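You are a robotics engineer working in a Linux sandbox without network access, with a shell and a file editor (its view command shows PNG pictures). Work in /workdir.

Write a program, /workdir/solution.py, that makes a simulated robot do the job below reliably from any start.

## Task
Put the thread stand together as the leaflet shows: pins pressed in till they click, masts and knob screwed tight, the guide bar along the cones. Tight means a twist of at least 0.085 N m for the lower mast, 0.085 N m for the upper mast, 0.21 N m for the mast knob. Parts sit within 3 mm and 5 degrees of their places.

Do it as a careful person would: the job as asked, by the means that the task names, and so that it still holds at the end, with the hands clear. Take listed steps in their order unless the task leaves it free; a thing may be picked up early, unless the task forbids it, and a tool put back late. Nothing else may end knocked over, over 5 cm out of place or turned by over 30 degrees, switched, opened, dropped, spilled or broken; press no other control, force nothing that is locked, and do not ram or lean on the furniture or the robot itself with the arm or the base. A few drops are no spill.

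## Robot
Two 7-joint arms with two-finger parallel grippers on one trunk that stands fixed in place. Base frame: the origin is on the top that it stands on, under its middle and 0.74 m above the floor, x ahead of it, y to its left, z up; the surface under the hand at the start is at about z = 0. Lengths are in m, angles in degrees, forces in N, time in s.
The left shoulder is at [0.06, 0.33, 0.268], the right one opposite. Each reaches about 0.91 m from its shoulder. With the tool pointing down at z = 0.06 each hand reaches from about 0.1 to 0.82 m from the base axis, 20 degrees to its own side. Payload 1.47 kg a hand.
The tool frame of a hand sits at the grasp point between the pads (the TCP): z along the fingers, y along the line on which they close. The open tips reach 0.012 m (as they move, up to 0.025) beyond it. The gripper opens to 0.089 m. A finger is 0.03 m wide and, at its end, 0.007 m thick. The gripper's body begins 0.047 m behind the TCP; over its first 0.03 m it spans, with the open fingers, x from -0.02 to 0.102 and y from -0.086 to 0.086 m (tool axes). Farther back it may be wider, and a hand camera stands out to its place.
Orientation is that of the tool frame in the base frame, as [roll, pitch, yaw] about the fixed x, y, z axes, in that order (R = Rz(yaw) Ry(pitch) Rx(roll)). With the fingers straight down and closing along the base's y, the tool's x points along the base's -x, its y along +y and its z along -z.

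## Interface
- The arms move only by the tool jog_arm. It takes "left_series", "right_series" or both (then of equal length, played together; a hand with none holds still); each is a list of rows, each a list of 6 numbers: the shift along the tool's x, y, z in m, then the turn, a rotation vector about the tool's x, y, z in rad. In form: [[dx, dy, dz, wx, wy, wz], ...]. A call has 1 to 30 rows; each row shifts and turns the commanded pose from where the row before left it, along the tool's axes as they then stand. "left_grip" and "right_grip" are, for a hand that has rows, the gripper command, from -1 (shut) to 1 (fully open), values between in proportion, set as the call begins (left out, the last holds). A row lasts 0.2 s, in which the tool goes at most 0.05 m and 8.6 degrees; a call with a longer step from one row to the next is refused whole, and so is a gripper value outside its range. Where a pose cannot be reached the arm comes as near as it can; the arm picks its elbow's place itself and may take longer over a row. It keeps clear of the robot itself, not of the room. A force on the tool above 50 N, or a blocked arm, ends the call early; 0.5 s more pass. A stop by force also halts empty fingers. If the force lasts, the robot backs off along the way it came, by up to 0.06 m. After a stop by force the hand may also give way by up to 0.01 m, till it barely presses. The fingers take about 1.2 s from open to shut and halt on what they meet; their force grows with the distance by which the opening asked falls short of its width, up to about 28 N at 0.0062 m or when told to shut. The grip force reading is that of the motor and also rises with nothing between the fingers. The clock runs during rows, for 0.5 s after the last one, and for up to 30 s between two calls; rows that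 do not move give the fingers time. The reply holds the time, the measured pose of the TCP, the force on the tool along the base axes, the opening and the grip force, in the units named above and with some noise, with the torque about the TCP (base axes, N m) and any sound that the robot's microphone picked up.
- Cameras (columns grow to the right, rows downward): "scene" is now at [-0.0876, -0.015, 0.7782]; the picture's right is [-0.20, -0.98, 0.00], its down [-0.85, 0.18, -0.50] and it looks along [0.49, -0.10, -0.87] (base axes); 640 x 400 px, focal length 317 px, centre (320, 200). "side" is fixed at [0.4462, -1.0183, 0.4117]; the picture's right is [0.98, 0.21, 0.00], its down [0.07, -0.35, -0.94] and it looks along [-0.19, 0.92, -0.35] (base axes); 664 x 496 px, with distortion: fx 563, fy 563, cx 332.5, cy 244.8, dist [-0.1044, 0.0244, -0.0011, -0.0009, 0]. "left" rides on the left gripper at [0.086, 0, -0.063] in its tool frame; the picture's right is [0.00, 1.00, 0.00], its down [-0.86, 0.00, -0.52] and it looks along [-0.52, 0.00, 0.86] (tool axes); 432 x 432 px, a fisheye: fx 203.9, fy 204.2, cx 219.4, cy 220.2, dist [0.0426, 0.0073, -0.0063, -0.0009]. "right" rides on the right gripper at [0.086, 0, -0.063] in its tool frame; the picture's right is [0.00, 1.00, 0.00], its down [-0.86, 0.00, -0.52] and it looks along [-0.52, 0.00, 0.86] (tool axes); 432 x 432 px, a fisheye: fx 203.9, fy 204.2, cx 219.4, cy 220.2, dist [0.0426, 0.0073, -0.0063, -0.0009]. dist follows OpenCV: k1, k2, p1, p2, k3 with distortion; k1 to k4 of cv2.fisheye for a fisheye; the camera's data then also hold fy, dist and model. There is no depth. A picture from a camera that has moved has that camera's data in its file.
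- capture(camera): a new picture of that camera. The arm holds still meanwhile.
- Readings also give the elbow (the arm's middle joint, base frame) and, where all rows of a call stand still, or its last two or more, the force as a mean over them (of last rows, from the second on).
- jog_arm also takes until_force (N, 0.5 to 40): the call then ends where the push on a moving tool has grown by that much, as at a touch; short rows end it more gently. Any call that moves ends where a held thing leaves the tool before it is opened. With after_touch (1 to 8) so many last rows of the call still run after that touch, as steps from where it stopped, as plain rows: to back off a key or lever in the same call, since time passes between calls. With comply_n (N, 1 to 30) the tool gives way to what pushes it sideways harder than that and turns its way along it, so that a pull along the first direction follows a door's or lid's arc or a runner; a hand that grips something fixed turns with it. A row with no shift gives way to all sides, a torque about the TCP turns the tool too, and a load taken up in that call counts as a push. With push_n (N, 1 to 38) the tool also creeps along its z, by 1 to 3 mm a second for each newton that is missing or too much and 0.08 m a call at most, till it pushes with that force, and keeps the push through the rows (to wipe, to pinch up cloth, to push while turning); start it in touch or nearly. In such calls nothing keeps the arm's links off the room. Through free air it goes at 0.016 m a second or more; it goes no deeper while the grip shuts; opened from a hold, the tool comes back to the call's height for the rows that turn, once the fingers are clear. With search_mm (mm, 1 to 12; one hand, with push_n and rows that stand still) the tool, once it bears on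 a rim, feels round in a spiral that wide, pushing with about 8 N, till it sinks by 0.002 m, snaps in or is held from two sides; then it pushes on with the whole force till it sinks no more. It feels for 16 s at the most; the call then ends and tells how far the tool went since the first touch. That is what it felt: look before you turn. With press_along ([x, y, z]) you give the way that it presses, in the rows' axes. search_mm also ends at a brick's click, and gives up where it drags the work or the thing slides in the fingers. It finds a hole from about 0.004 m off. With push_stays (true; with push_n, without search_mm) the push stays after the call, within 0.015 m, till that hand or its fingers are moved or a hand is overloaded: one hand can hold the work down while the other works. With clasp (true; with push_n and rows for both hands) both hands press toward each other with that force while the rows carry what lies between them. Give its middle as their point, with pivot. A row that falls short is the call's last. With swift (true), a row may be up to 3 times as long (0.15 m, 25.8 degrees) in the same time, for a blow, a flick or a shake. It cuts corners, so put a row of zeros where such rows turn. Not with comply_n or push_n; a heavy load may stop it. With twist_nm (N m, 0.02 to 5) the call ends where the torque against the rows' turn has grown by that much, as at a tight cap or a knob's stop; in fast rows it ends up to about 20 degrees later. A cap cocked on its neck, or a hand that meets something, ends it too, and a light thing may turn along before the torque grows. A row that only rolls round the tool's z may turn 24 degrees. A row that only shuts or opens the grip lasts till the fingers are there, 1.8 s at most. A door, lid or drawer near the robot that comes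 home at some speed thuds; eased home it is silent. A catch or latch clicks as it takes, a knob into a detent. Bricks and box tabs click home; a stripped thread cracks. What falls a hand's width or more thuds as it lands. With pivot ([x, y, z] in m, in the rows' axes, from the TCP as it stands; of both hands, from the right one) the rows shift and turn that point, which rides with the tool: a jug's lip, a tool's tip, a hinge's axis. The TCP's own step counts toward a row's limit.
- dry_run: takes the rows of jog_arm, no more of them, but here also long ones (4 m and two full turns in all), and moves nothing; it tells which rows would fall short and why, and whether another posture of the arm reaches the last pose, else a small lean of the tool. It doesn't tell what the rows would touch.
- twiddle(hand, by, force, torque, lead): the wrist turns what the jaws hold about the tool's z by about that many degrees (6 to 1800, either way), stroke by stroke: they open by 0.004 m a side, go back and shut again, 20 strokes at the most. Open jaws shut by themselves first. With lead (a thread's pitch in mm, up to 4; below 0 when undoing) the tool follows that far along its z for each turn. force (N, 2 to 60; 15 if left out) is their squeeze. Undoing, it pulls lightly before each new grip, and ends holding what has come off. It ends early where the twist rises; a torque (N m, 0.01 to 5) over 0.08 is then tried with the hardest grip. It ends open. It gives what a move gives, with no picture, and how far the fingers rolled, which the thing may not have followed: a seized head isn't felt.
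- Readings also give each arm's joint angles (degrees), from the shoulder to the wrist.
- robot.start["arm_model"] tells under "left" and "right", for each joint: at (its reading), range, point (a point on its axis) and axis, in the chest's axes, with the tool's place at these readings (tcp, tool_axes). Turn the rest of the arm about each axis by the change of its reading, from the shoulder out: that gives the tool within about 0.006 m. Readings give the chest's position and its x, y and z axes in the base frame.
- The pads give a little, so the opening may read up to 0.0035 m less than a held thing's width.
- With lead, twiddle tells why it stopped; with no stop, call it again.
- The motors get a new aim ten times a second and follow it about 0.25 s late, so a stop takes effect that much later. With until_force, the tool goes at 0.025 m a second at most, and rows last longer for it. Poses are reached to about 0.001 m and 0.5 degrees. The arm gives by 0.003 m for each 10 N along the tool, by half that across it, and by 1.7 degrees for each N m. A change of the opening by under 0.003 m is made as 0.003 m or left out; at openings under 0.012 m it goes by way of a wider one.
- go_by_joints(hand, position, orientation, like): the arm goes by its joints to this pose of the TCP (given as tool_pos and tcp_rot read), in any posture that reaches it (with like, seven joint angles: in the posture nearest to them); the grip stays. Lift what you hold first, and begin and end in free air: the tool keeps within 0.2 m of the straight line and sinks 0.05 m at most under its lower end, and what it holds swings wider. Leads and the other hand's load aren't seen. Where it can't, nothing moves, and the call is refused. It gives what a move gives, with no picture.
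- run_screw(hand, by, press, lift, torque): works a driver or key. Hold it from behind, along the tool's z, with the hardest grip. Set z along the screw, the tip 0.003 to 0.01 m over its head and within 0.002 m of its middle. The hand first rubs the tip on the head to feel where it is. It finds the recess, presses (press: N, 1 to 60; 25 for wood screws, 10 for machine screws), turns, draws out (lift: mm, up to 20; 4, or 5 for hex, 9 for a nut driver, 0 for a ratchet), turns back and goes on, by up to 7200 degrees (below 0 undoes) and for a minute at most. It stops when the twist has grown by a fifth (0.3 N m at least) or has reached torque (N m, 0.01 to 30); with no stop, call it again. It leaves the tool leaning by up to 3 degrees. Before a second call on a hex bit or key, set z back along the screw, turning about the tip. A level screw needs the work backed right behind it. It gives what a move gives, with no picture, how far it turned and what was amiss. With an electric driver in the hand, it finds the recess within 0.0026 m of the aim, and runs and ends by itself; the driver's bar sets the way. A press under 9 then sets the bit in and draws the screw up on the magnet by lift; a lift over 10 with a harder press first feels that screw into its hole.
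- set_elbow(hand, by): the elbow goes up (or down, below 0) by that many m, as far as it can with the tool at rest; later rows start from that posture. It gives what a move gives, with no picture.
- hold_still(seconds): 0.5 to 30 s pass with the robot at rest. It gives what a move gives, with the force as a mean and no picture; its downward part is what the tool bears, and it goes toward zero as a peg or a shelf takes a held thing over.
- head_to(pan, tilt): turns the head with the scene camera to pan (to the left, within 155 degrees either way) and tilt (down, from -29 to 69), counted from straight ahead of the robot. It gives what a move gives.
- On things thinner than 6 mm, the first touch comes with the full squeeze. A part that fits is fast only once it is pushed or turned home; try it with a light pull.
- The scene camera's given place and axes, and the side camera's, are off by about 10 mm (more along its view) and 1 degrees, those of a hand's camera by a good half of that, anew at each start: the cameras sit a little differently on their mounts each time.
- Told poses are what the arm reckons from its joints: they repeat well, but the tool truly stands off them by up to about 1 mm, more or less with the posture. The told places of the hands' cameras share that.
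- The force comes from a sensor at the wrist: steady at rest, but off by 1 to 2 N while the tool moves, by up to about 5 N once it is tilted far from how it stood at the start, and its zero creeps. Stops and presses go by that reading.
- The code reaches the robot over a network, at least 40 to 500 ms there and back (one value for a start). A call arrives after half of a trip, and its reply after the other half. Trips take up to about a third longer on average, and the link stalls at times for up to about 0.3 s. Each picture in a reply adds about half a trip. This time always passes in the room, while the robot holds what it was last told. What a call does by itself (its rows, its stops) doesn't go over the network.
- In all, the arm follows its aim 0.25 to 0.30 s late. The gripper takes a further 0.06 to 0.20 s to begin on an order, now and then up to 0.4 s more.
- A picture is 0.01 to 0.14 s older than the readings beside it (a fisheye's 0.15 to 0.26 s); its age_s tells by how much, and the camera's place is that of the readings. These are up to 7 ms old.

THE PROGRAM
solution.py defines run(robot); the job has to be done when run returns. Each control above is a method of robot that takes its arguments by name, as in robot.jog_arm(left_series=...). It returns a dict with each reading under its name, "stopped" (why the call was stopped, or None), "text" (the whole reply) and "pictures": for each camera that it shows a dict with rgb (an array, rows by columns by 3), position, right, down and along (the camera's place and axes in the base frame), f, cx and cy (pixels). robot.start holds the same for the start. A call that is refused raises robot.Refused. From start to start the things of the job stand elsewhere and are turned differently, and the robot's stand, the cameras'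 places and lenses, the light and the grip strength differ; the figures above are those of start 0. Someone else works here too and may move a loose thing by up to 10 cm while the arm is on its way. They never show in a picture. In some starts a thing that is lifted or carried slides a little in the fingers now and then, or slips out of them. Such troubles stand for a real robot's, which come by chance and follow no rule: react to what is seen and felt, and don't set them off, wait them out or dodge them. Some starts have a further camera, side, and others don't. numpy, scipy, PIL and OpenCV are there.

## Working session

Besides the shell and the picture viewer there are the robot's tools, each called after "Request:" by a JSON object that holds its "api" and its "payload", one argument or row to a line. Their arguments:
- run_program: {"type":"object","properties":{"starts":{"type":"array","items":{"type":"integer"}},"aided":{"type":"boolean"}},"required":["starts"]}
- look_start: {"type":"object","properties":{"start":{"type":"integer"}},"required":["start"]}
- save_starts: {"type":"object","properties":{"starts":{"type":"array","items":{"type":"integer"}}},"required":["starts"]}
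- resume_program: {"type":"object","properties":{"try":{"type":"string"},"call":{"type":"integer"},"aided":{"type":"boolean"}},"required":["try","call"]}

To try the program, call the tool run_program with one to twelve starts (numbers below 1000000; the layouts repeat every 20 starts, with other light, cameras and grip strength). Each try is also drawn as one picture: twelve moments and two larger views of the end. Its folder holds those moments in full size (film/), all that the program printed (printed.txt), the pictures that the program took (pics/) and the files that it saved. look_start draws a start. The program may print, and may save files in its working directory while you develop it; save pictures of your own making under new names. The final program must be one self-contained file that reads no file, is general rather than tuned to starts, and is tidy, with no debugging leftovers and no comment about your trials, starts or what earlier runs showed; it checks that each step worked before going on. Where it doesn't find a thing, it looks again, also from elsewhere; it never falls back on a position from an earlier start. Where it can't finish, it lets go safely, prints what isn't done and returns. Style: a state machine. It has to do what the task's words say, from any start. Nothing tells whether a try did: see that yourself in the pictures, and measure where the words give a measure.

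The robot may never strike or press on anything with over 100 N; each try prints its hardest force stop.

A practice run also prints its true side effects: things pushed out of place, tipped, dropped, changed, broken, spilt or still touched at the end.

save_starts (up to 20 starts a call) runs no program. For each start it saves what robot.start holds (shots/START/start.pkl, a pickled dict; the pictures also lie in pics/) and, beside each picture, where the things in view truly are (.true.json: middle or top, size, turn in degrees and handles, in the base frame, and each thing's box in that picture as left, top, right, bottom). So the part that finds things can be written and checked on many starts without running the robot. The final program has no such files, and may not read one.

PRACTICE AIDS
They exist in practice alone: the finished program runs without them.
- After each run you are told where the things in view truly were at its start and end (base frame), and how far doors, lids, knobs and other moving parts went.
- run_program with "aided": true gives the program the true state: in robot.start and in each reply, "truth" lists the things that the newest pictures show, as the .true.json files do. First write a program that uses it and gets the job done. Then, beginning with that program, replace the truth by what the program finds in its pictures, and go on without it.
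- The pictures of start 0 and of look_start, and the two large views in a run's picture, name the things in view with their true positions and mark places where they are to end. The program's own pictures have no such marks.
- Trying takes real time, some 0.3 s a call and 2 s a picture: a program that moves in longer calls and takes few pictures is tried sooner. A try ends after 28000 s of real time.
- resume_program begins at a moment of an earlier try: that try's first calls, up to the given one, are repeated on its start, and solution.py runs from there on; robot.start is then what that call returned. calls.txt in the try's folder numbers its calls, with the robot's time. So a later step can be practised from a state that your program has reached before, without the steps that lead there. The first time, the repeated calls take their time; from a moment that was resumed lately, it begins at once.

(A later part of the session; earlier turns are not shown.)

Request:
{"api": "run_program", "payload": {
  "starts": [60,62,63,67,70,71,76,79],
  "aided": true
}}

```text
start 60: the program ran to its end; ended at 1562 s after 718 calls; force stops 0; side effects: none; picture: runs/040_start60/film.png
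truly, at the start (base frame, m): thread stand base middle [0.253, -0.079, 0.017], turned -97.0 degrees; cone holder middle [0.216, 0.298, 0.026], turned 168.0 degrees; quilting thread cone middle [0.348, -0.398, 0.058], turned 82.0 degrees; cone holder middle [0.311, 0.224, 0.026], turned -171.0 degrees; quilting thread cone middle [0.428, -0.514, 0.022], turned 87.0 degrees; cone holder middle [0.389, 0.052, 0.023], turned -25.0 degrees; quilting thread cone middle [0.424, -0.206, 0.022], turned -34.0 degrees; stand pincushion middle [0.254, 0.099, 0.027], turned -133.0 degrees; guide bar middle [0.166, -0.361, 0.022], turned -97.0 degrees; cone pin middle [0.387, 0.242, 0.053], turned -97.0 degrees; cone pin middle [0.379, 0.177, 0.053], turned -97.0 degrees; cone pin middle [0.371, 0.113, 0.053], turned -97.0 degrees; lower mast middle [0.246, -0.285, 0.067], turned -97.0 degrees; upper mast middle [0.226, -0.454, 0.06], turned -97.0 degrees; mast knob middle [0.233, -0.339, 0.019], turned 171.0 degrees; pin board middle [0.309, 0.186, 0.011], turned -97.0 degrees
truly, at the end (base frame, m): thread stand base middle [0.253, -0.079, 0.017], turned -97.0 degrees; cone holder middle [0.209, -0.16, 0.041], turned 178.0 degrees; quilting thread cone middle [0.229, 0.01, 0.076], turned 151.0 degrees; cone holder middle [0.219, -0.076, 0.041], turned 138.0 degrees; quilting thread cone middle [0.219, -0.075, 0.076], turned 125.0 degrees; cone holder middle [0.228, 0.009, 0.041], turned -29.0 degrees; quilting thread cone middle [0.208, -0.161, 0.076], turned 24.0 degrees; stand pincushion middle [0.283, -0.165, 0.039], turned -163.0 degrees; guide bar middle [0.166, -0.361, 0.022], turned -97.0 degrees; cone pin middle [0.208, -0.16, 0.051], turned -103.0 degrees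; cone pin middle [0.218, -0.075, 0.051], turned -147.0 degrees; cone pin middle [0.228, 0.009, 0.051], turned -120.0 degrees; lower mast middle [0.298, -0.085, 0.079], turned -59.0 degrees; upper mast middle [0.298, -0.085, 0.172], turned -15.0 degrees; mast knob middle [0.233, -0.339, 0.019], turned 171.0 degrees; cone board middle [0.253, -0.372, 0.011], turned -97.0 degrees
Setback with the red cone: the part is not where it was
Setback with the guide bar: there is no way to take the guide bar
Setback with the guide bar: there is no way to take the guide bar
Setback with the guide bar: there is no way to take the guide bar
Setback with the guide bar: there is no way to take the guide bar
Setback with the guide bar: there is no way to take the guide bar
Setback with the guide bar: there is no way to take the guide bar
Setback with the guide bar: there is no way to take the guide bar
Setback with the guide bar: there is no way to take the guide bar
Setback with the guide bar: there is no way to take the guide bar
Setback with the guide bar: there is no way to take the guide bar
Not done: guide bar, knob (there is no way to take the guide bar)
sim 1555 real 3905 cpu 353 rss 377 red cone/pick: part is not where it was; guide bar/plan: ay to take the guide bar; guide bar/plan: ay to take the guide bar; guide bar/plan: ay to take the guide bar; guide bar/plan: ay to take the guide bar; guide bar/plan: ay to take the guide bar; guide bar/plan: ay to take the guide bar; guide bar/plan: ay to take the guide bar

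start 62: the program ran to its end; ended at 1090 s after 370 calls; force stops 0; side effects: none; picture: runs/040_start62/film.png
truly, at the start (base frame, m): thread stand base middle [0.314, -0.101, 0.017], turned -83.0 degrees; cone holder middle [0.103, 0.239, 0.018], turned 77.0 degrees; quilting thread cone middle [0.494, -0.362, 0.058], turned 35.0 degrees; cone holder middle [0.254, 0.177, 0.026], turned -82.0 degrees; quilting thread cone middle [0.494, -0.492, 0.058], turned -40.0 degrees; cone holder middle [0.253, 0.101, 0.026], turned -82.0 degrees; quilting thread cone middle [0.492, -0.157, 0.022], turned -8.0 degrees; stand pincushion middle [0.346, 0.09, 0.027], turned -20.0 degrees; guide bar middle [0.296, -0.395, 0.022], turned -83.0 degrees; cone pin middle [0.373, 0.26, 0.053], turned -82.0 degrees; cone pin middle [0.382, 0.195, 0.053], turned -82.0 degrees; cone pin middle [0.392, 0.131, 0.053], turned -82.0 degrees; lower mast middle [0.356, -0.302, 0.067], turned -83.0 degrees; upper mast middle [0.376, -0.471, 0.06], turned -83.0 degrees; mast knob middle [0.38, -0.514, 0.019], turned -83.0 degrees; thread stand leaflet middle [0.626, -0.117, 0.133], turned -81.0 degrees
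truly, at the end (base frame, m): thread stand base middle [0.314, -0.101, 0.017], turned -83.0 degrees; cone holder middle [0.289, -0.19, 0.041], turned -58.0 degrees; quilting thread cone middle [0.268, -0.022, 0.076], turned 88.0 degrees; cone holder middle [0.268, -0.021, 0.041], turned -92.0 degrees; quilting thread cone middle [0.279, -0.105, 0.076], turned 29.0 degrees; cone holder middle [0.279, -0.104, 0.041], turned -104.0 degrees; quilting thread cone middle [0.291, -0.19, 0.076], turned -13.0 degrees; stand pincushion middle [0.364, -0.176, 0.039], turned -45.0 degrees; guide bar middle [0.359, -0.095, 0.209], turned 97.0 degrees; cone pin middle [0.279, -0.105, 0.051], turned -135.0 degrees; cone pin middle [0.29, -0.189, 0.051], turned -118.0 degrees; cone pin middle [0.269, -0.021, 0.051], turned -105.0 degrees; lower mast middle [0.359, -0.095, 0.079], turned -49.0 degrees; upper mast middle [0.359, -0.095, 0.172], turned -29.0 degrees; mast knob middle [0.359, -0.095, 0.224], turned -24.0 degrees; cone board middle [0.384, -0.384, 0.011], turned -83.0 degrees
The thread stand is together.
sim 1090 real 3188 cpu 88 rss 352

start 63: the program ran to its end; ended at 1125 s after 427 calls; force stops 0; side effects: none; picture: runs/040_start63/film.png
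truly, at the start (base frame, m): thread stand base middle [0.284, -0.106, 0.017], turned -96.0 degrees; cone holder middle [0.181, 0.331, 0.018], turned -97.0 degrees; quilting thread cone middle [0.451, -0.453, 0.05], turned -7.0 degrees; cone holder middle [0.275, 0.167, 0.026], turned -96.0 degrees; quilting thread cone middle [0.434, -0.592, 0.022], turned -135.0 degrees; cone holder middle [0.347, 0.18, 0.026], turned 57.0 degrees; quilting thread cone middle [0.378, -0.38, 0.058], turned -130.0 degrees; stand pincushion middle [0.315, 0.09, 0.027], turned 0.0 degrees; guide bar middle [0.203, -0.389, 0.022], turned -96.0 degrees; cone pin middle [0.41, 0.219, 0.053], turned -96.0 degrees; cone pin middle [0.404, 0.154, 0.053], turned -96.0 degrees; cone pin middle [0.398, 0.089, 0.053], turned -96.0 degrees; lower mast middle [0.281, -0.311, 0.067], turned -96.0 degrees; upper mast middle [0.265, -0.48, 0.06], turned -96.0 degrees; mast knob middle [0.262, -0.373, 0.019], turned 25.0 degrees; thread stand leaflet middle [0.588, -0.147, 0.133], turned -89.0 degrees
truly, at the end (base frame, m): thread stand base middle [0.284, -0.106, 0.017], turned -95.0 degrees; cone holder middle [0.241, -0.187, 0.041], turned 141.0 degrees; quilting thread cone middle [0.256, -0.019, 0.076], turned 66.0 degrees; cone holder middle [0.249, -0.103, 0.041], turned -131.0 degrees; quilting thread cone middle [0.248, -0.103, 0.076], turned -13.0 degrees; cone holder middle [0.257, -0.017, 0.041], turned 21.0 degrees; quilting thread cone middle [0.241, -0.188, 0.076], turned -84.0 degrees; stand pincushion middle [0.315, -0.191, 0.039], turned -35.0 degrees; guide bar middle [0.328, -0.11, 0.209], turned 85.0 degrees; cone pin middle [0.241, -0.187, 0.051], turned -146.0 degrees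; cone pin middle [0.249, -0.102, 0.051], turned -131.0 degrees; cone pin middle [0.257, -0.018, 0.051], turned -117.0 degrees; lower mast middle [0.329, -0.11, 0.079], turned -56.0 degrees; upper mast middle [0.329, -0.11, 0.172], turned -26.0 degrees; mast knob middle [0.329, -0.11, 0.224], turned 87.0 degrees; cone board middle [0.29, -0.397, 0.011], turned -96.0 degrees
truly, parts that move: pizza box right front ear turns from 90 (shut) to 0 (open) degrees: -0 at the start, -0 to -0 on the way, -0 at the end
The thread stand is together.
sim 1125 real 3178 cpu 101 rss 371

start 67: the program ran to its end; ended at 1173 s after 388 calls; force stops 0; side effects: none; picture: runs/040_start67/film.png
truly, at the start (base frame, m): thread stand base middle [0.271, -0.134, 0.017], turned -91.0 degrees; cone holder middle [0.123, 0.245, 0.018], turned -77.0 degrees; quilting thread cone middle [0.463, -0.429, 0.05], turned 124.0 degrees; cone holder middle [0.323, 0.212, 0.026], turned -176.0 degrees; quilting thread cone middle [0.396, -0.521, 0.058], turned 148.0 degrees; cone holder middle [0.246, 0.045, 0.026], turned 1.0 degrees; quilting thread cone middle [0.452, -0.246, 0.022], turned 176.0 degrees; stand pincushion middle [0.312, 0.039, 0.027], turned -82.0 degrees; guide bar middle [0.213, -0.423, 0.022], turned -91.0 degrees; cone pin middle [0.372, 0.199, 0.053], turned -91.0 degrees; cone pin middle [0.371, 0.134, 0.053], turned -91.0 degrees; cone pin middle [0.37, 0.069, 0.053], turned -91.0 degrees; lower mast middle [0.284, -0.339, 0.067], turned -91.0 degrees; upper mast middle [0.281, -0.509, 0.06], turned -91.0 degrees; mast knob middle [0.258, -0.453, 0.019], turned -77.0 degrees; pin board middle [0.301, 0.135, 0.011], turned -91.0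 degrees
truly, at the end (base frame, m): thread stand base middle [0.271, -0.134, 0.017], turned -91.0 degrees; cone holder middle [0.234, -0.218, 0.041], turned 40.0 degrees; quilting thread cone middle [0.237, -0.049, 0.076], turned -163.0 degrees; cone holder middle [0.235, -0.134, 0.041], turned 162.0 degrees; quilting thread cone middle [0.234, -0.134, 0.076], turned -140.0 degrees; cone holder middle [0.237, -0.049, 0.041], turned 4.0 degrees; quilting thread cone middle [0.233, -0.218, 0.076], turned 130.0 degrees; stand pincushion middle [0.309, -0.217, 0.039], turned -113.0 degrees; guide bar middle [0.316, -0.135, 0.209], turned 89.0 degrees; cone pin middle [0.234, -0.218, 0.051], turned -136.0 degrees; cone pin middle [0.236, -0.134, 0.051], turned -92.0 degrees; cone pin middle [0.237, -0.049, 0.051], turned -118.0 degrees; lower mast middle [0.316, -0.135, 0.079], turned -43.0 degrees; upper mast middle [0.316, -0.135, 0.172], turned -15.0 degrees; mast knob middle [0.316, -0.135, 0.224], turned -13.0 degrees; cone board middle [0.301, -0.425, 0.011], turned -91.0 degrees
Setback with the middle holder: the part is not where it was
Setback with the right holder: stopped in row 14 (left hand): the held thing left the tool; the commanded pose is now the measured one
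The thread stand is together.
sim 1173 real 3188 cpu 102 rss 390 middle holder/pick: part is not where it was; right holder/fit: DROP

start 70: the program ran to its end; ended at 956 s after 495 calls; force stops 0; side effects: none; picture: runs/040_start70/film.png
truly, at the start (base frame, m): thread stand base middle [0.272, -0.011, 0.017], turned -88.0 degrees; cone holder middle [0.131, 0.418, 0.018], turned 10.0 degrees; quilting thread cone middle [0.405, -0.192, 0.058], turned 126.0 degrees; cone holder middle [0.303, 0.307, 0.026], turned 104.0 degrees; quilting thread cone middle [0.389, -0.42, 0.058], turned -115.0 degrees; cone holder middle [0.219, 0.183, 0.026], turned -88.0 degrees; quilting thread cone middle [0.478, -0.28, 0.05], turned -94.0 degrees; stand pincushion middle [0.294, 0.209, 0.027], turned 23.0 degrees; guide bar middle [0.228, -0.302, 0.022], turned -88.0 degrees; cone pin middle [0.357, 0.327, 0.053], turned -88.0 degrees; cone pin middle [0.359, 0.262, 0.053], turned -88.0 degrees; cone pin middle [0.361, 0.197, 0.053], turned -88.0 degrees; lower mast middle [0.295, -0.215, 0.067], turned -88.0 degrees; upper mast middle [0.3, -0.385, 0.06], turned -88.0 degrees; mast knob middle [0.275, -0.344, 0.019], turned -174.0 degrees; thread stand leaflet middle [0.523, 0.118, 0.133], turned -88.0 degrees
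truly, at the end (base frame, m): thread stand base middle [0.272, -0.01, 0.017], turned -88.0 degrees; cone holder middle [0.131, 0.418, 0.018], turned 10.0 degrees; quilting thread cone middle [0.405, -0.192, 0.058], turned 126.0 degrees; cone holder middle [0.304, 0.307, 0.026], turned 104.0 degrees; quilting thread cone middle [0.389, -0.42, 0.058], turned -115.0 degrees; cone holder middle [0.219, 0.183, 0.026], turned -88.0 degrees; quilting thread cone middle [0.478, -0.28, 0.05], turned -94.0 degrees; stand pincushion middle [0.295, 0.209, 0.027], turned 23.0 degrees; guide bar middle [0.228, -0.302, 0.022], turned -88.0 degrees; cone pin middle [0.129, 0.085, 0.006], turned 27.0 degrees; cone pin middle [0.237, -0.011, 0.051], turned -132.0 degrees; cone pin middle [0.234, 0.074, 0.051], turned -115.0 degrees; lower mast middle [0.295, -0.215, 0.067], turned -88.0 degrees; upper mast middle [0.3, -0.385, 0.06], turned -88.0 degrees; mast knob middle [0.275, -0.344, 0.019], turned -174.0 degrees; cone board middle [0.316, -0.299, 0.011], turned -88.0 degrees
Setback with the right pin: the pin did not click
Setback with the right pin: the pin did not click
Setback with the right pin: there is no way to take the pin
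Setback with the right pin: there is no way to take the pin
Setback with the right pin: there is no way to take the pin
Setback with the right pin: there is no way to take the pin
Setback with the right pin: there is no way to take the pin
Setback with the right pin: there is no way to take the pin
Setback with the right pin: there is no way to take the pin
Setback with the right pin: there is no way to take the pin
Not done: right pin, left holder, middle holder, right holder, pincushion, lower mast, red cone, yellow cone, blue cone, upper mast, guide bar, knob (there is no way to take the pin)
sim 955 real 1979 cpu 215 rss 362 right pin/fasten: the pin did not click; right pin/fasten: the pin did not click; right pin/plan: s no way to take the pin; right pin/plan: s no way to take the pin; right pin/plan: s no way to take the pin; right pin/plan: s no way to take the pin; right pin/plan: s no way to take the pin; right pin/plan: s no way to take the pin

start 71: the program ran to its end; ended at 1133 s after 395 calls; force stops 0; side effects: none; picture: runs/040_start71/film.png
truly, at the start (base frame, m): thread stand base middle [0.279, -0.027, 0.017], turned -82.0 degrees; cone holder middle [0.214, 0.397, 0.018], turned 39.0 degrees; quilting thread cone middle [0.466, -0.279, 0.058], turned -165.0 degrees; cone holder middle [0.282, 0.188, 0.026], turned 47.0 degrees; quilting thread cone middle [0.486, -0.393, 0.058], turned -51.0 degrees; cone holder middle [0.205, 0.159, 0.026], turned -82.0 degrees; quilting thread cone middle [0.466, -0.112, 0.022], turned 8.0 degrees; stand pincushion middle [0.254, 0.322, 0.027], turned -166.0 degrees; guide bar middle [0.269, -0.322, 0.022], turned -82.0 degrees; cone pin middle [0.325, 0.318, 0.053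], turned -82.0 degrees; cone pin middle [0.334, 0.254, 0.053], turned -82.0 degrees; cone pin middle [0.344, 0.189, 0.053], turned -82.0 degrees; lower mast middle [0.326, -0.228, 0.067], turned -82.0 degrees; upper mast middle [0.35, -0.396, 0.06], turned -82.0 degrees; mast knob middle [0.336, -0.312, 0.019], turned -82.0 degrees; thread stand leaflet middle [0.576, 0.003, 0.133], turned -80.0 degrees
truly, at the end (base frame, m): thread stand base middle [0.279, -0.027, 0.017], turned -82.0 degrees; cone holder middle [0.257, -0.117, 0.041], turned -42.0 degrees; quilting thread cone middle [0.233, 0.05, 0.076], turned -99.0 degrees; cone holder middle [0.245, -0.032, 0.041], turned 16.0 degrees; quilting thread cone middle [0.246, -0.035, 0.076], turned 16.0 degrees; cone holder middle [0.233, 0.051, 0.041], turned -99.0 degrees; quilting thread cone middle [0.258, -0.118, 0.077], turned -42.0 degrees; stand pincushion middle [0.33, -0.103, 0.039], turned 156.0 degrees; guide bar middle [0.325, -0.02, 0.209], turned -82.0 degrees; cone pin middle [0.257, -0.117, 0.051], turned -146.0 degrees; cone pin middle [0.245, -0.033, 0.051], turned -135.0 degrees; cone pin middle [0.233, 0.052, 0.051], turned -115.0 degrees; lower mast middle [0.324, -0.021, 0.079], turned -59.0 degrees; upper mast middle [0.324, -0.021, 0.172], turned -13.0 degrees; mast knob middle [0.324, -0.021, 0.224], turned -52.0 degrees; cone board middle [0.356, -0.309, 0.011], turned -82.0 degrees
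Setback with the pincushion: the part is not in its place
The thread stand is together.
sim 1133 real 3168 cpu 93 rss 360 pincushion/check: part is not in its place

start 76: the program ran to its end; ended at 1732 s after 645 calls; force stops 0; side effects: none; picture: runs/040_start76/film.png
truly, at the start (base frame, m): thread stand base middle [0.259, 0.134, 0.017], turned -103.0 degrees; cone holder middle [0.18, 0.467, 0.018], turned 179.0 degrees; quilting thread cone middle [0.34, -0.162, 0.058], turned -168.0 degrees; cone holder middle [0.284, 0.405, 0.026], turned -103.0 degrees; quilting thread cone middle [0.299, -0.291, 0.058], turned -71.0 degrees; cone holder middle [0.256, 0.334, 0.026], turned -103.0 degrees; quilting thread cone middle [0.35, -0.069, 0.058], turned 6.0 degrees; stand pincushion middle [0.344, 0.374, 0.027], turned -147.0 degrees; guide bar middle [0.144, -0.138, 0.022], turned -103.0 degrees; cone pin middle [0.425, 0.44, 0.053], turned -103.0 degrees; cone pin middle [0.41, 0.377, 0.053], turned -103.0 degrees; cone pin middle [0.396, 0.313, 0.053], turned -103.0 degrees; lower mast middle [0.231, -0.07, 0.067], turned -103.0 degrees; upper mast middle [0.193, -0.236, 0.06], turned -103.0 degrees; mast knob middle [0.204, -0.188, 0.019], turned -163.0 degrees; thread stand leaflet middle [0.552, 0.064, 0.133], turned -105.0 degrees
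truly, at the end (base frame, m): thread stand base middle [0.259, 0.134, 0.017], turned -103.0 degrees; cone holder middle [0.225, 0.142, 0.041], turned 84.0 degrees; quilting thread cone middle [0.242, 0.224, 0.076], turned -137.0 degrees; cone holder middle [0.243, 0.224, 0.041], turned -151.0 degrees; quilting thread cone middle [0.226, 0.141, 0.076], turned -51.0 degrees; cone holder middle [0.206, 0.058, 0.041], turned -155.0 degrees; quilting thread cone middle [0.206, 0.058, 0.076], turned -6.0 degrees; stand pincushion middle [0.281, 0.045, 0.039], turned 155.0 degrees; guide bar middle [0.302, 0.123, 0.209], turned -103.0 degrees; cone pin middle [0.206, 0.059, 0.051], turned -176.0 degrees; cone pin middle [0.243, 0.225, 0.051], turned 9.0 degrees; cone pin middle [0.225, 0.142, 0.051], turned -143.0 degrees; lower mast middle [0.303, 0.124, 0.079], turned -82.0 degrees; upper mast middle [0.303, 0.124, 0.172], turned -115.0 degrees; mast knob middle [0.303, 0.124, 0.224], turned -139.0 degrees; pin board middle [0.342, 0.392, 0.011], turned -103.0 degrees
Setback with the left pin: something is in the fingers' way
Setback with the left pin: the part is not in the hand
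Setback with the left pin: the part is not where it was
The thread stand is together.
sim 1732 real 4370 cpu 267 rss 422 left pin/pick: g is in the fingers' way; left pin/fit:  part is not in the hand; left pin/pick: part is not where it was

start 79: the program ran to its end; ended at 728 s after 339 calls; force stops 0; side effects: none; picture: runs/040_start79/film.png
truly, at the start (base frame, m): thread stand base middle [0.226, -0.087, 0.017], turned -78.0 degrees; cone holder middle [-0.004, 0.192, 0.018], turned 63.0 degrees; quilting thread cone middle [0.382, -0.302, 0.058], turned -2.0 degrees; cone holder middle [0.186, 0.257, 0.026], turned 106.0 degrees; quilting thread cone middle [0.452, -0.436, 0.058], turned -145.0 degrees; cone holder middle [0.138, 0.093, 0.026], turned -78.0 degrees; quilting thread cone middle [0.387, -0.219, 0.058], turned -171.0 degrees; stand pincushion middle [0.324, 0.168, 0.023], turned -118.0 degrees; guide bar middle [0.236, -0.382, 0.022], turned -78.0 degrees; cone pin middle [0.247, 0.26, 0.053], turned -78.0 degrees; cone pin middle [0.261, 0.197, 0.053], turned -78.0 degrees; cone pin middle [0.275, 0.133, 0.053], turned -78.0 degrees; lower mast middle [0.286, -0.284, 0.067], turned -78.0 degrees; upper mast middle [0.322, -0.45, 0.06], turned -78.0 degrees; mast knob middle [0.302, -0.528, 0.011], turned 90.0 degrees; thread stand leaflet middle [0.544, -0.141, 0.133], turned -73.0 degrees
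truly, at the end (base frame, m): thread stand base middle [0.226, -0.087, 0.017], turned -78.0 degrees; cone holder middle [-0.004, 0.192, 0.018], turned 63.0 degrees; quilting thread cone middle [0.382, -0.302, 0.058], turned -2.0 degrees; cone holder middle [0.186, 0.257, 0.026], turned 106.0 degrees; quilting thread cone middle [0.452, -0.436, 0.058], turned -145.0 degrees; cone holder middle [0.138, 0.093, 0.026], turned -78.0 degrees; quilting thread cone middle [0.387, -0.219, 0.058], turned -171.0 degrees; stand pincushion middle [0.324, 0.168, 0.023], turned -118.0 degrees; guide bar middle [0.236, -0.382, 0.022], turned -78.0 degrees; cone pin middle [0.247, 0.26, 0.053], turned -78.0 degrees; cone pin middle [0.261, 0.197, 0.053], turned -78.0 degrees; cone pin middle [0.155, -0.411, 0.006], turned -118.0 degrees; lower mast middle [0.286, -0.284, 0.067], turned -78.0 degrees; upper mast middle [0.322, -0.45, 0.06], turned -78.0 degrees; mast knob middle [0.302, -0.528, 0.011], turned 90.0 degrees; cone board middle [0.322, -0.363, 0.011], turned -78.0 degrees
Setback with the left pin: stopped in row 8 (left hand): the held thing left the tool; the commanded pose is now the measured one
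Setback with the left pin: there is no way to take the pin
Setback with the left pin: there is no way to take the pin
Setback with the left pin: there is no way to take the pin
Setback with the left pin: there is no way to take the pin
Setback with the left pin: there is no way to take the pin
Setback with the left pin: there is no way to take the pin
Setback with the left pin: there is no way to take the pin
Setback with the left pin: there is no way to take the pin
Setback with the left pin: there is no way to take the pin
Not done: left pin, middle pin, right pin, left holder, middle holder, right holder, pincushion, lower mast, red cone, yellow cone, blue cone, upper mast, guide bar, knob (there is no way to take the pin)
sim 727 real 1478 cpu 201 rss 353 left pin/carry: DROP; left pin/plan: s no way to take the pin; left pin/plan: s no way to take the pin; left pin/plan: s no way to take the pin; left pin/plan: s no way to take the pin; left pin/plan: s no way to take the pin; left pin/plan: s no way to take the pin; left pin/plan: s no way to take the pin
```

```bash
cd /workdir; grep -c DROPPED runs/040_start62/log.txt; grep -A12 "CARRY guide" runs/040_start62/log.txt | cut -c1-150 | head -20; echo; grep -A22 -m1 "PLAN guide" runs/040_start60/log.txt | cut -c1-150; echo; awk '/PLAN right pin/{f=1} f' runs/040_start70/log.txt | grep -v " pic " | head -90 | cut -c1-190
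```

```text
1
 832.5 CARRY guide bar call 317
 841.2    pic 59 right call 320
 841.2 FIT guide bar call 320
 845.4     jog r force=3.0 series=15 -> [357.7, -95.2, 231.7] F [-0.7, -0.8, -1.1] w 0.0199 q7 -62.6  foot 214.0
 847.3     jog r force=6.0 series=6 -> [359.0, -95.7, 223.5] F [-1.8, -0.7, 4.2] w 0.0199 q7 -62.8  foot 205.8
 847.3 CHECK guide bar call 322
 849.1     jog r series=1 grip=-0.15 -> [359.0, -95.8, 223.4] F [-0.7, -1.1, -0.7] w 0.0381 q7 -62.8  foot 205.7
 850.6    pic 60 right call 325
 850.6    fit: guide bar 0.84 at [359.3, -96.0, 210.6] tilt 0 ERR [0.3, 0.0, 1.6] truetilt 0 moved [0.4, -0.2, 1.6] skew 0.1
 850.6 NEXT guide bar call 325
 850.6 FIND knob call 325
 855.7    pic 61 right call 328
 860.4    pic 62 right call 331

1009.0 PLAN guide bar call 359
1009.0    dry: right : row 9, 10 (row 9: the arm would meet the robot's body; short by 0.031 m and 0.0 degrees; another posture of the arm reach
1009.0    dry: right : row 14 (row 14: the arm would meet the robot's body; short by 0.031 m and 0.0 degrees; no clear posture reaches the last 
1009.0    dry: right : row 8, 9, 10 (row 8: the arm would meet the robot's body; short by 0.031 m and 0.0 degrees; another posture of the arm re
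1009.0    dry: right : row 8 (row 8: the arm would meet the robot's body; short by 0.031 m and 0.0 degrees; no clear posture reaches the last po
1009.0    dry: right : row 9, 10, 11, 12 (row 9: the arm would meet the robot's body; short by 0.045 m and 0.0 degrees; another posture of the a
1009.0    dry: right : row 9 (row 9: the arm would meet the robot's body; short by 0.045 m and 0.0 degrees; no clear posture reaches the last po
1009.0    dry: right : row 7, 8, 9, 10 (row 7: the arm would meet the robot's body; short by 0.01 m and 9.0 degrees; another posture of the arm 
1009.0    dry: right : row 12, 13, 14 (row 12: the arm would meet the robot's body; short by 0.01 m and 9.0 degrees; no clear posture reaches th
1020.8    dry: left : row 13, 14, 15, 16, 17, 18, 19, 20 (row 13: the arm would meet the other arm; short by 0.052 m and 9.0 degrees; another po
1020.8    dry: left : row 13, 14, 15 (row 13: the arm would meet the other arm; short by 0.052 m and 9.0 degrees; no clear posture reaches the l
1020.8    dry: left : row 11, 12, 13, 14, 15, 16, 17, 18, 19, 20, 21, 22 (row 11: the arm would meet the other arm; short by 0.03 m and 5.0 degr
1020.8    dry: left : row 11, 12, 13, 14, 15, 16 (row 11: the arm would meet the other arm; short by 0.03 m and 5.0 degrees; no clear posture re
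1020.8    dry: left : row 12, 13, 14, 15, 16, 17, 18, 19, 20, 21, 22, 23 (row 12: the arm would meet the other arm; short by 0.077 m and 12.0 de
1020.8    dry: left : row 12, 13, 14, 15, 16 (row 12: the arm would meet the other arm; short by 0.077 m and 12.0 degrees; no clear posture reac
1020.8    dry: left : row 11, 12, 13, 14, 15, 16 (row 11: the arm would meet the other arm; short by 0.014 m and 1.0 degrees; no clear posture r
1020.8    dry: left : row 12, 13, 14, 15, 16 (row 12: the arm would meet the other arm; short by 0.044 m and 1.0 degrees; no clear posture reach
1020.8    dry: right : row 5, 6, 7, 8, 9 (row 5: the arm would meet the robot's body; short by 0.021 m and 3.0 degrees; another posture of the a
1020.8    dry: right : row 5, 6, 7 (row 5: the arm would meet the robot's body; short by 0.021 m and 3.0 degrees; no clear posture reaches the l
1020.8    dry: right : row 6, 7, 8, 9, 10, 11 (row 6: the arm would meet the robot's body; short by 0.008 m and 4.0 degrees; another posture of 
1020.8    dry: right : row 6, 7, 8, 9 (row 6: the arm would meet the robot's body; short by 0.008 m and 4.0 degrees; no clear posture reaches th
1020.8   SETBACK there is no way to take the guide bar
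1020.8 RECOVER guide bar call 381

 183.2 PLAN right pin call 97
 183.2   plan left lean 0 slant 0 roll 30->24 w 8.0 cost 0.00 cpu 0.3
 183.2 PICK right pin call 98
 188.5     jog l series=22 grip=-0.42 -> [358.1, 328.4, 150.1] F [0.0, 0.0, 0.0] w 0.0255 q7 23.7  
 188.5    fit: pin 0.65 at [356.5, 326.9, 52.5] tilt 0 ERR [-0.5, -0.1, -0.5] truetilt 0 moved [-1.2, -1.1, 0.0] 
 188.5    fit: pin 0.64 at [357.1, 327.3, 52.5] tilt 0 ERR [0.1, 0.3, -0.5] truetilt 0 moved [-0.5, -0.6, 0.0] 
 193.9     jog l force=6.0 series=18 -> [357.2, 326.9, 54.5] F [0.1, 0.2, 0.1] w 0.0255 q7 25.7  
 195.3     jog l series=1 grip=-1.0 -> [357.1, 326.8, 54.4] F [0.1, 0.0, 0.1] w 0.0081 q7 25.3  
 197.3     jog l force=10.0 series=7 -> [357.0, 326.9, 69.8] F [-0.2, 0.3, -0.7] w 0.0081 q7 24.8  foot 25.3
 197.3 CARRY right pin call 104
 201.9 FIT right pin call 106
 204.8     jog l force=2.0 series=12 -> [240.5, -97.1, 68.7] F [-0.1, 0.7, 0.3] w 0.0081 q7 37.8 {'stopped': 'row 11 (left): touch'} foot 24.2
 212.4     jog l mm=4 n=15 along=3 series=5 -> [236.5, -96.8, 66.3] F [-0.1, -0.1, 0.6] w 0.0081 q7 42.2 {'stopped': 'row 5 (left): it sank and bears again, or is held from two sides', 'the 
 212.4 FASTEN right pin call 108
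 213.8     jog l series=4 -> [236.5, -97.0, 66.3] F [-1.9, 4.0, 10.1] w 0.0081 q7 42.3  foot 21.9
 215.2     jog l series=4 -> [236.5, -97.1, 66.3] F [-2.3, 5.1, 12.5] w 0.0081 q7 42.3  foot 21.9
 216.5     jog l series=4 -> [236.3, -97.0, 66.3] F [-1.7, 6.1, 18.2] w 0.0081 q7 42.5  foot 21.9
 217.9     jog l series=4 -> [236.3, -97.0, 66.2] F [-2.0, 5.4, 19.7] w 0.0081 q7 42.5  foot 21.8
 219.3     jog l series=4 -> [236.2, -96.8, 65.7] F [-2.2, 5.3, 23.1] w 0.0081 q7 42.6  foot 21.3
 220.7     jog l series=4 -> [236.1, -96.9, 65.6] F [-2.0, 8.3, 30.3] w 0.0081 q7 42.9  foot 21.2
 222.1     jog l series=4 -> [236.0, -96.6, 65.4] F [-2.1, 5.7, 30.6] w 0.0081 q7 42.8  foot 21.0
 223.5     jog l series=4 -> [235.4, -95.0, 58.5] F [-1.9, 4.7, 22.8] w 0.0081 q7 43.5  foot 14.1
 224.8     jog l series=4 -> [235.2, -95.0, 58.5] F [-2.5, 9.6, 34.8] w 0.0081 q7 43.8  foot 14.1
 226.2     jog l series=4 -> [235.2, -94.8, 58.4] F [-3.1, 8.5, 37.9] w 0.0081 q7 43.8  foot 14.0
 227.6     jog l series=4 -> [235.2, -94.7, 58.4] F [-2.9, 6.5, 36.7] w 0.0081 q7 43.8  foot 14.0
 229.0     jog l series=4 -> [235.1, -94.5, 58.4] F [-1.5, 5.0, 37.7] w 0.0081 q7 44.0  foot 14.0
 230.4     jog l series=4 -> [234.8, -94.5, 58.2] F [-1.7, 3.8, 39.0] w 0.0081 q7 44.0  foot 13.8
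 231.8     jog l series=4 -> [234.7, -94.4, 58.2] F [-1.8, 3.9, 39.0] w 0.0081 q7 44.0  foot 13.8
 233.2     jog l series=4 -> [234.7, -94.3, 58.2] F [-2.0, 3.0, 40.4] w 0.0081 q7 43.9  foot 13.8
 234.6     jog l series=4 -> [234.7, -94.3, 58.1] F [-0.6, 2.6, 39.7] w 0.0081 q7 44.1  foot 13.8
 235.9     jog l series=4 -> [234.7, -94.2, 58.1] F [-0.5, 1.3, 38.8] w 0.0081 q7 44.1  foot 13.8
 237.3     jog l series=4 -> [234.8, -93.7, 58.2] F [4.3, -13.1, 7.9] w 0.0081 q7 43.5  foot 13.8
 237.3   SETBACK the pin did not click
 237.3 RECOVER right pin call 126
 239.3     jog l force=10.0 series=7 -> [232.3, -84.3, 64.0] F [-0.1, 0.2, -0.6] w 0.0081 q7 41.3  foot 19.6
 241.3     jog l force=10.0 series=7 -> [230.3, -83.8, 79.0] F [0.1, 0.1, -0.3] w 0.0081 q7 39.2  foot 34.6
 241.3 LOCATE right pin call 128
 254.5   base [272.4, -10.6] 91.75
 254.5 CARRY right pin call 137
 259.6 FIT right pin call 139
 262.8     jog l force=2.0 series=12 -> [240.1, -96.5, 62.1] F [0.2, 0.2, -0.5] w 0.0081 q7 32.8  foot 17.6
 280.0     jog l mm=4 n=15 along=3 series=5 -> [237.8, -93.5, 59.7] F [-1.4, -3.0, 6.5] w 0.0081 q7 31.7 {'the left too': '[-0.0023, 0.0031, -0.0021]'} foot 15.2
 280.0 FASTEN right pin call 141
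 281.4     jog l series=4 -> [237.8, -93.5, 59.7] F [-1.8, -2.3, 8.6] w 0.0081 q7 31.7  foot 15.2
 282.8     jog l series=4 -> [237.8, -93.7, 59.7] F [-2.6, 1.7, 14.3] w 0.0081 q7 31.9  foot 15.2
 284.2     jog l series=4 -> [237.9, -93.6, 59.7] F [-3.4, 2.0, 18.3] w 0.0081 q7 31.9  foot 15.2
 285.6     jog l series=4 -> [237.8, -93.6, 59.6] F [-2.4, 2.8, 20.2] w 0.0081 q7 32.0  foot 15.1
 287.0     jog l series=4 -> [237.9, -93.8, 59.3] F [-3.2, 4.8, 24.9] w 0.0081 q7 32.2  foot 14.8
 288.3     jog l series=4 -> [237.8, -93.7, 59.3] F [-2.9, 6.0, 30.5] w 0.0081 q7 32.2  foot 14.8
 289.7     jog l series=4 -> [237.8, -93.6, 59.2] F [-3.2, 5.3, 32.0] w 0.0081 q7 32.2  foot 14.7
 291.1     jog l series=4 -> [237.8, -94.0, 58.4] F [-3.5, 4.6, 34.3] w 0.0081 q7 32.2  foot 13.9
 292.5     jog l series=4 -> [237.8, -94.0, 58.4] F [-2.9, 6.0, 37.4] w 0.0081 q7 32.4  foot 13.9
 293.9     jog l series=4 -> [237.7, -93.9, 58.3] F [-3.2, 5.2, 38.8] w 0.0081 q7 32.3  foot 13.8
 295.3     jog l series=4 -> [237.7, -93.8, 58.3] F [-1.8, 3.3, 37.3] w 0.0081 q7 32.4  foot 13.8
 296.7     jog l series=4 -> [237.6, -93.8, 58.3] F [-2.1, 4.2, 39.6] w 0.0081 q7 32.5  foot 13.8
 298.1     jog l series=4 -> [237.6, -93.7, 58.3] F [-2.0, 2.4, 38.6] w 0.0081 q7 32.3  foot 13.8
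 299.5     jog l series=4 -> [237.6, -93.6, 58.2] F [-0.9, 3.3, 40.5] w 0.0081 q7 32.5  foot 13.7
 300.9     jog l series=4 -> [237.5, -93.5, 58.2] F [-0.9, 1.4, 39.5] w 0.0081 q7 32.5  foot 13.7
 302.3     jog l series=4 -> [237.5, -93.5, 58.2] F [-0.9, 1.2, 39.3] w 0.0081 q7 32.5  foot 13.7
 303.7     jog l series=4 -> [237.5, -93.5, 58.2] F [-0.8, 1.3, 39.1] w 0.0081 q7 32.5  foot 13.7
 305.1     jog l series=4 -> [237.7, -92.9, 58.3] F [4.7, -12.8, 9.8] w 0.0081 q7 32.1  foot 13.8
 305.1   SETBACK the pin did not click
 305.1 RECOVER right pin call 159
 306.4     jog l force=10.0 series=7 -> [236.5, -91.5, 59.5] F [-0.4, -0.6, 0.1] w 0.0081 q7 31.7 {'stopped': 'row 4 (left): touch'} foot 15.0
 307.6     jog l series=1 grip=-0.42 -> [236.6, -91.5, 59.4] F [0.0, 0.4, -0.3] w 0.0261 q7 31.7  foot 14.9
 314.1     jog l series=16 grip=1.0 -> [273.0, -10.9, 240.3] F [-0.3, 0.4, -0.2] w 0.0888 q7 92.8  
 318.4     jog l series=18 grip=1.0 -> [272.1, -10.7, 239.7] F [0.2, 0.2, 0.0] w 0.0888 q7 -4.1  
 322.8     jog l series=18 grip=1.0 -> [272.8, -10.5, 239.7] F [0.0, 0.3, -0.3] w 0.0888 q7 -102.0  
 322.8 FIND right pin call 171
 346.8    fit: pin 0.22 at [239.3, -96.4, 51.3] tilt 0 ERR [40.3, -22.4, 27.3] truetilt 98 moved [-0.7, 0.2, 0.8] 
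 366.7    fit: pin 0.15 at [239.6, -96.1, 62.0] tilt 0 ERR [40.6, -22.1, 38.0] truetilt 98 moved [-0.4, 0.6, 1.5] 
 366.7   found pin 0.57 at [198.4, -74.6, 24.2] tilt 98 ERR [-0.6, -0.6, 0.2] truetilt 98
 366.7 PLAN right pin call 193
 382.4   ASIDE plan right lean 120 slant 22 roll 84->44 w 8.0 cost 0.95 cpu 0.7
 382.4 PICK right pin call 197
 390.5     jog r series=30 grip=-0.42 -> [224.7, -95.6, 92.6] F [0.2, 0.0, -0.2] w 0.0261 q7 -132.0  
 391.5    fit: pin 0.79 at [198.8, -74.1, 24.2] tilt 98 ERR [-0.2, -0.1, 0.2] truetilt 98 moved [0.4, 0.5, 0.0] 
 391.5    fit: pin 0.79 at [198.7, -74.0, 24.2] tilt 98 ERR [-0.3, 0.0, 0.2] truetilt 98 moved [0.1, 0.2, 0.0] 
 394.7     jog r force=6.0 series=8 -> [211.8, -83.1, 50.5] F [0.2, 0.2, -0.3] w 0.0261 q7 -134.1  
 396.1     jog r series=1 grip=-1.0 -> [211.7, -83.1, 50.4] F [-0.1, 0.1, -0.6] w 0.0081 q7 -134.0  
 398.1     jog r force=10.0 series=7 -> [212.6, -83.4, 65.7] F [0.3, 0.6, -0.4] w 0.0081 q7 -132.5  foot 45.7
 398.1 SET_DOWN right pin call 204
 404.7     jog r force=3.0 series=13 -> [141.5, -9.9, 30.9] F [0.0, 0.6, 0.4] w 0.0081 q7 -126.2 {'stopped': 'row 13 (right): touch'} foot 8.6
 405.9     jog r series=1 grip=-0.42 -> [141.5, -9.9, 30.9] F [-0.1, 0.5, 0.4] w 0.0261 q7 -126.2  foot 8.6
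 407.2 FIND right pin call 209
 419.6   found pin 0.54 at [132.0, 6.3, 6.5] tilt 93 ERR [-1.0, 1.3, 0.5] truetilt 93
 419.6 PLAN right pin call 218
 434.5   ASIDE plan right lean 120 slant 27 roll 45->41 w 8.0 cost 1.02 cpu 0.5
 434.5 PICK right pin call 221
 442.4     jog r series=30 grip=-0.42 -> [147.9, -27.6, 98.4] F [0.4, 0.1, 0.1] w 0.0261 q7 -111.8  
```

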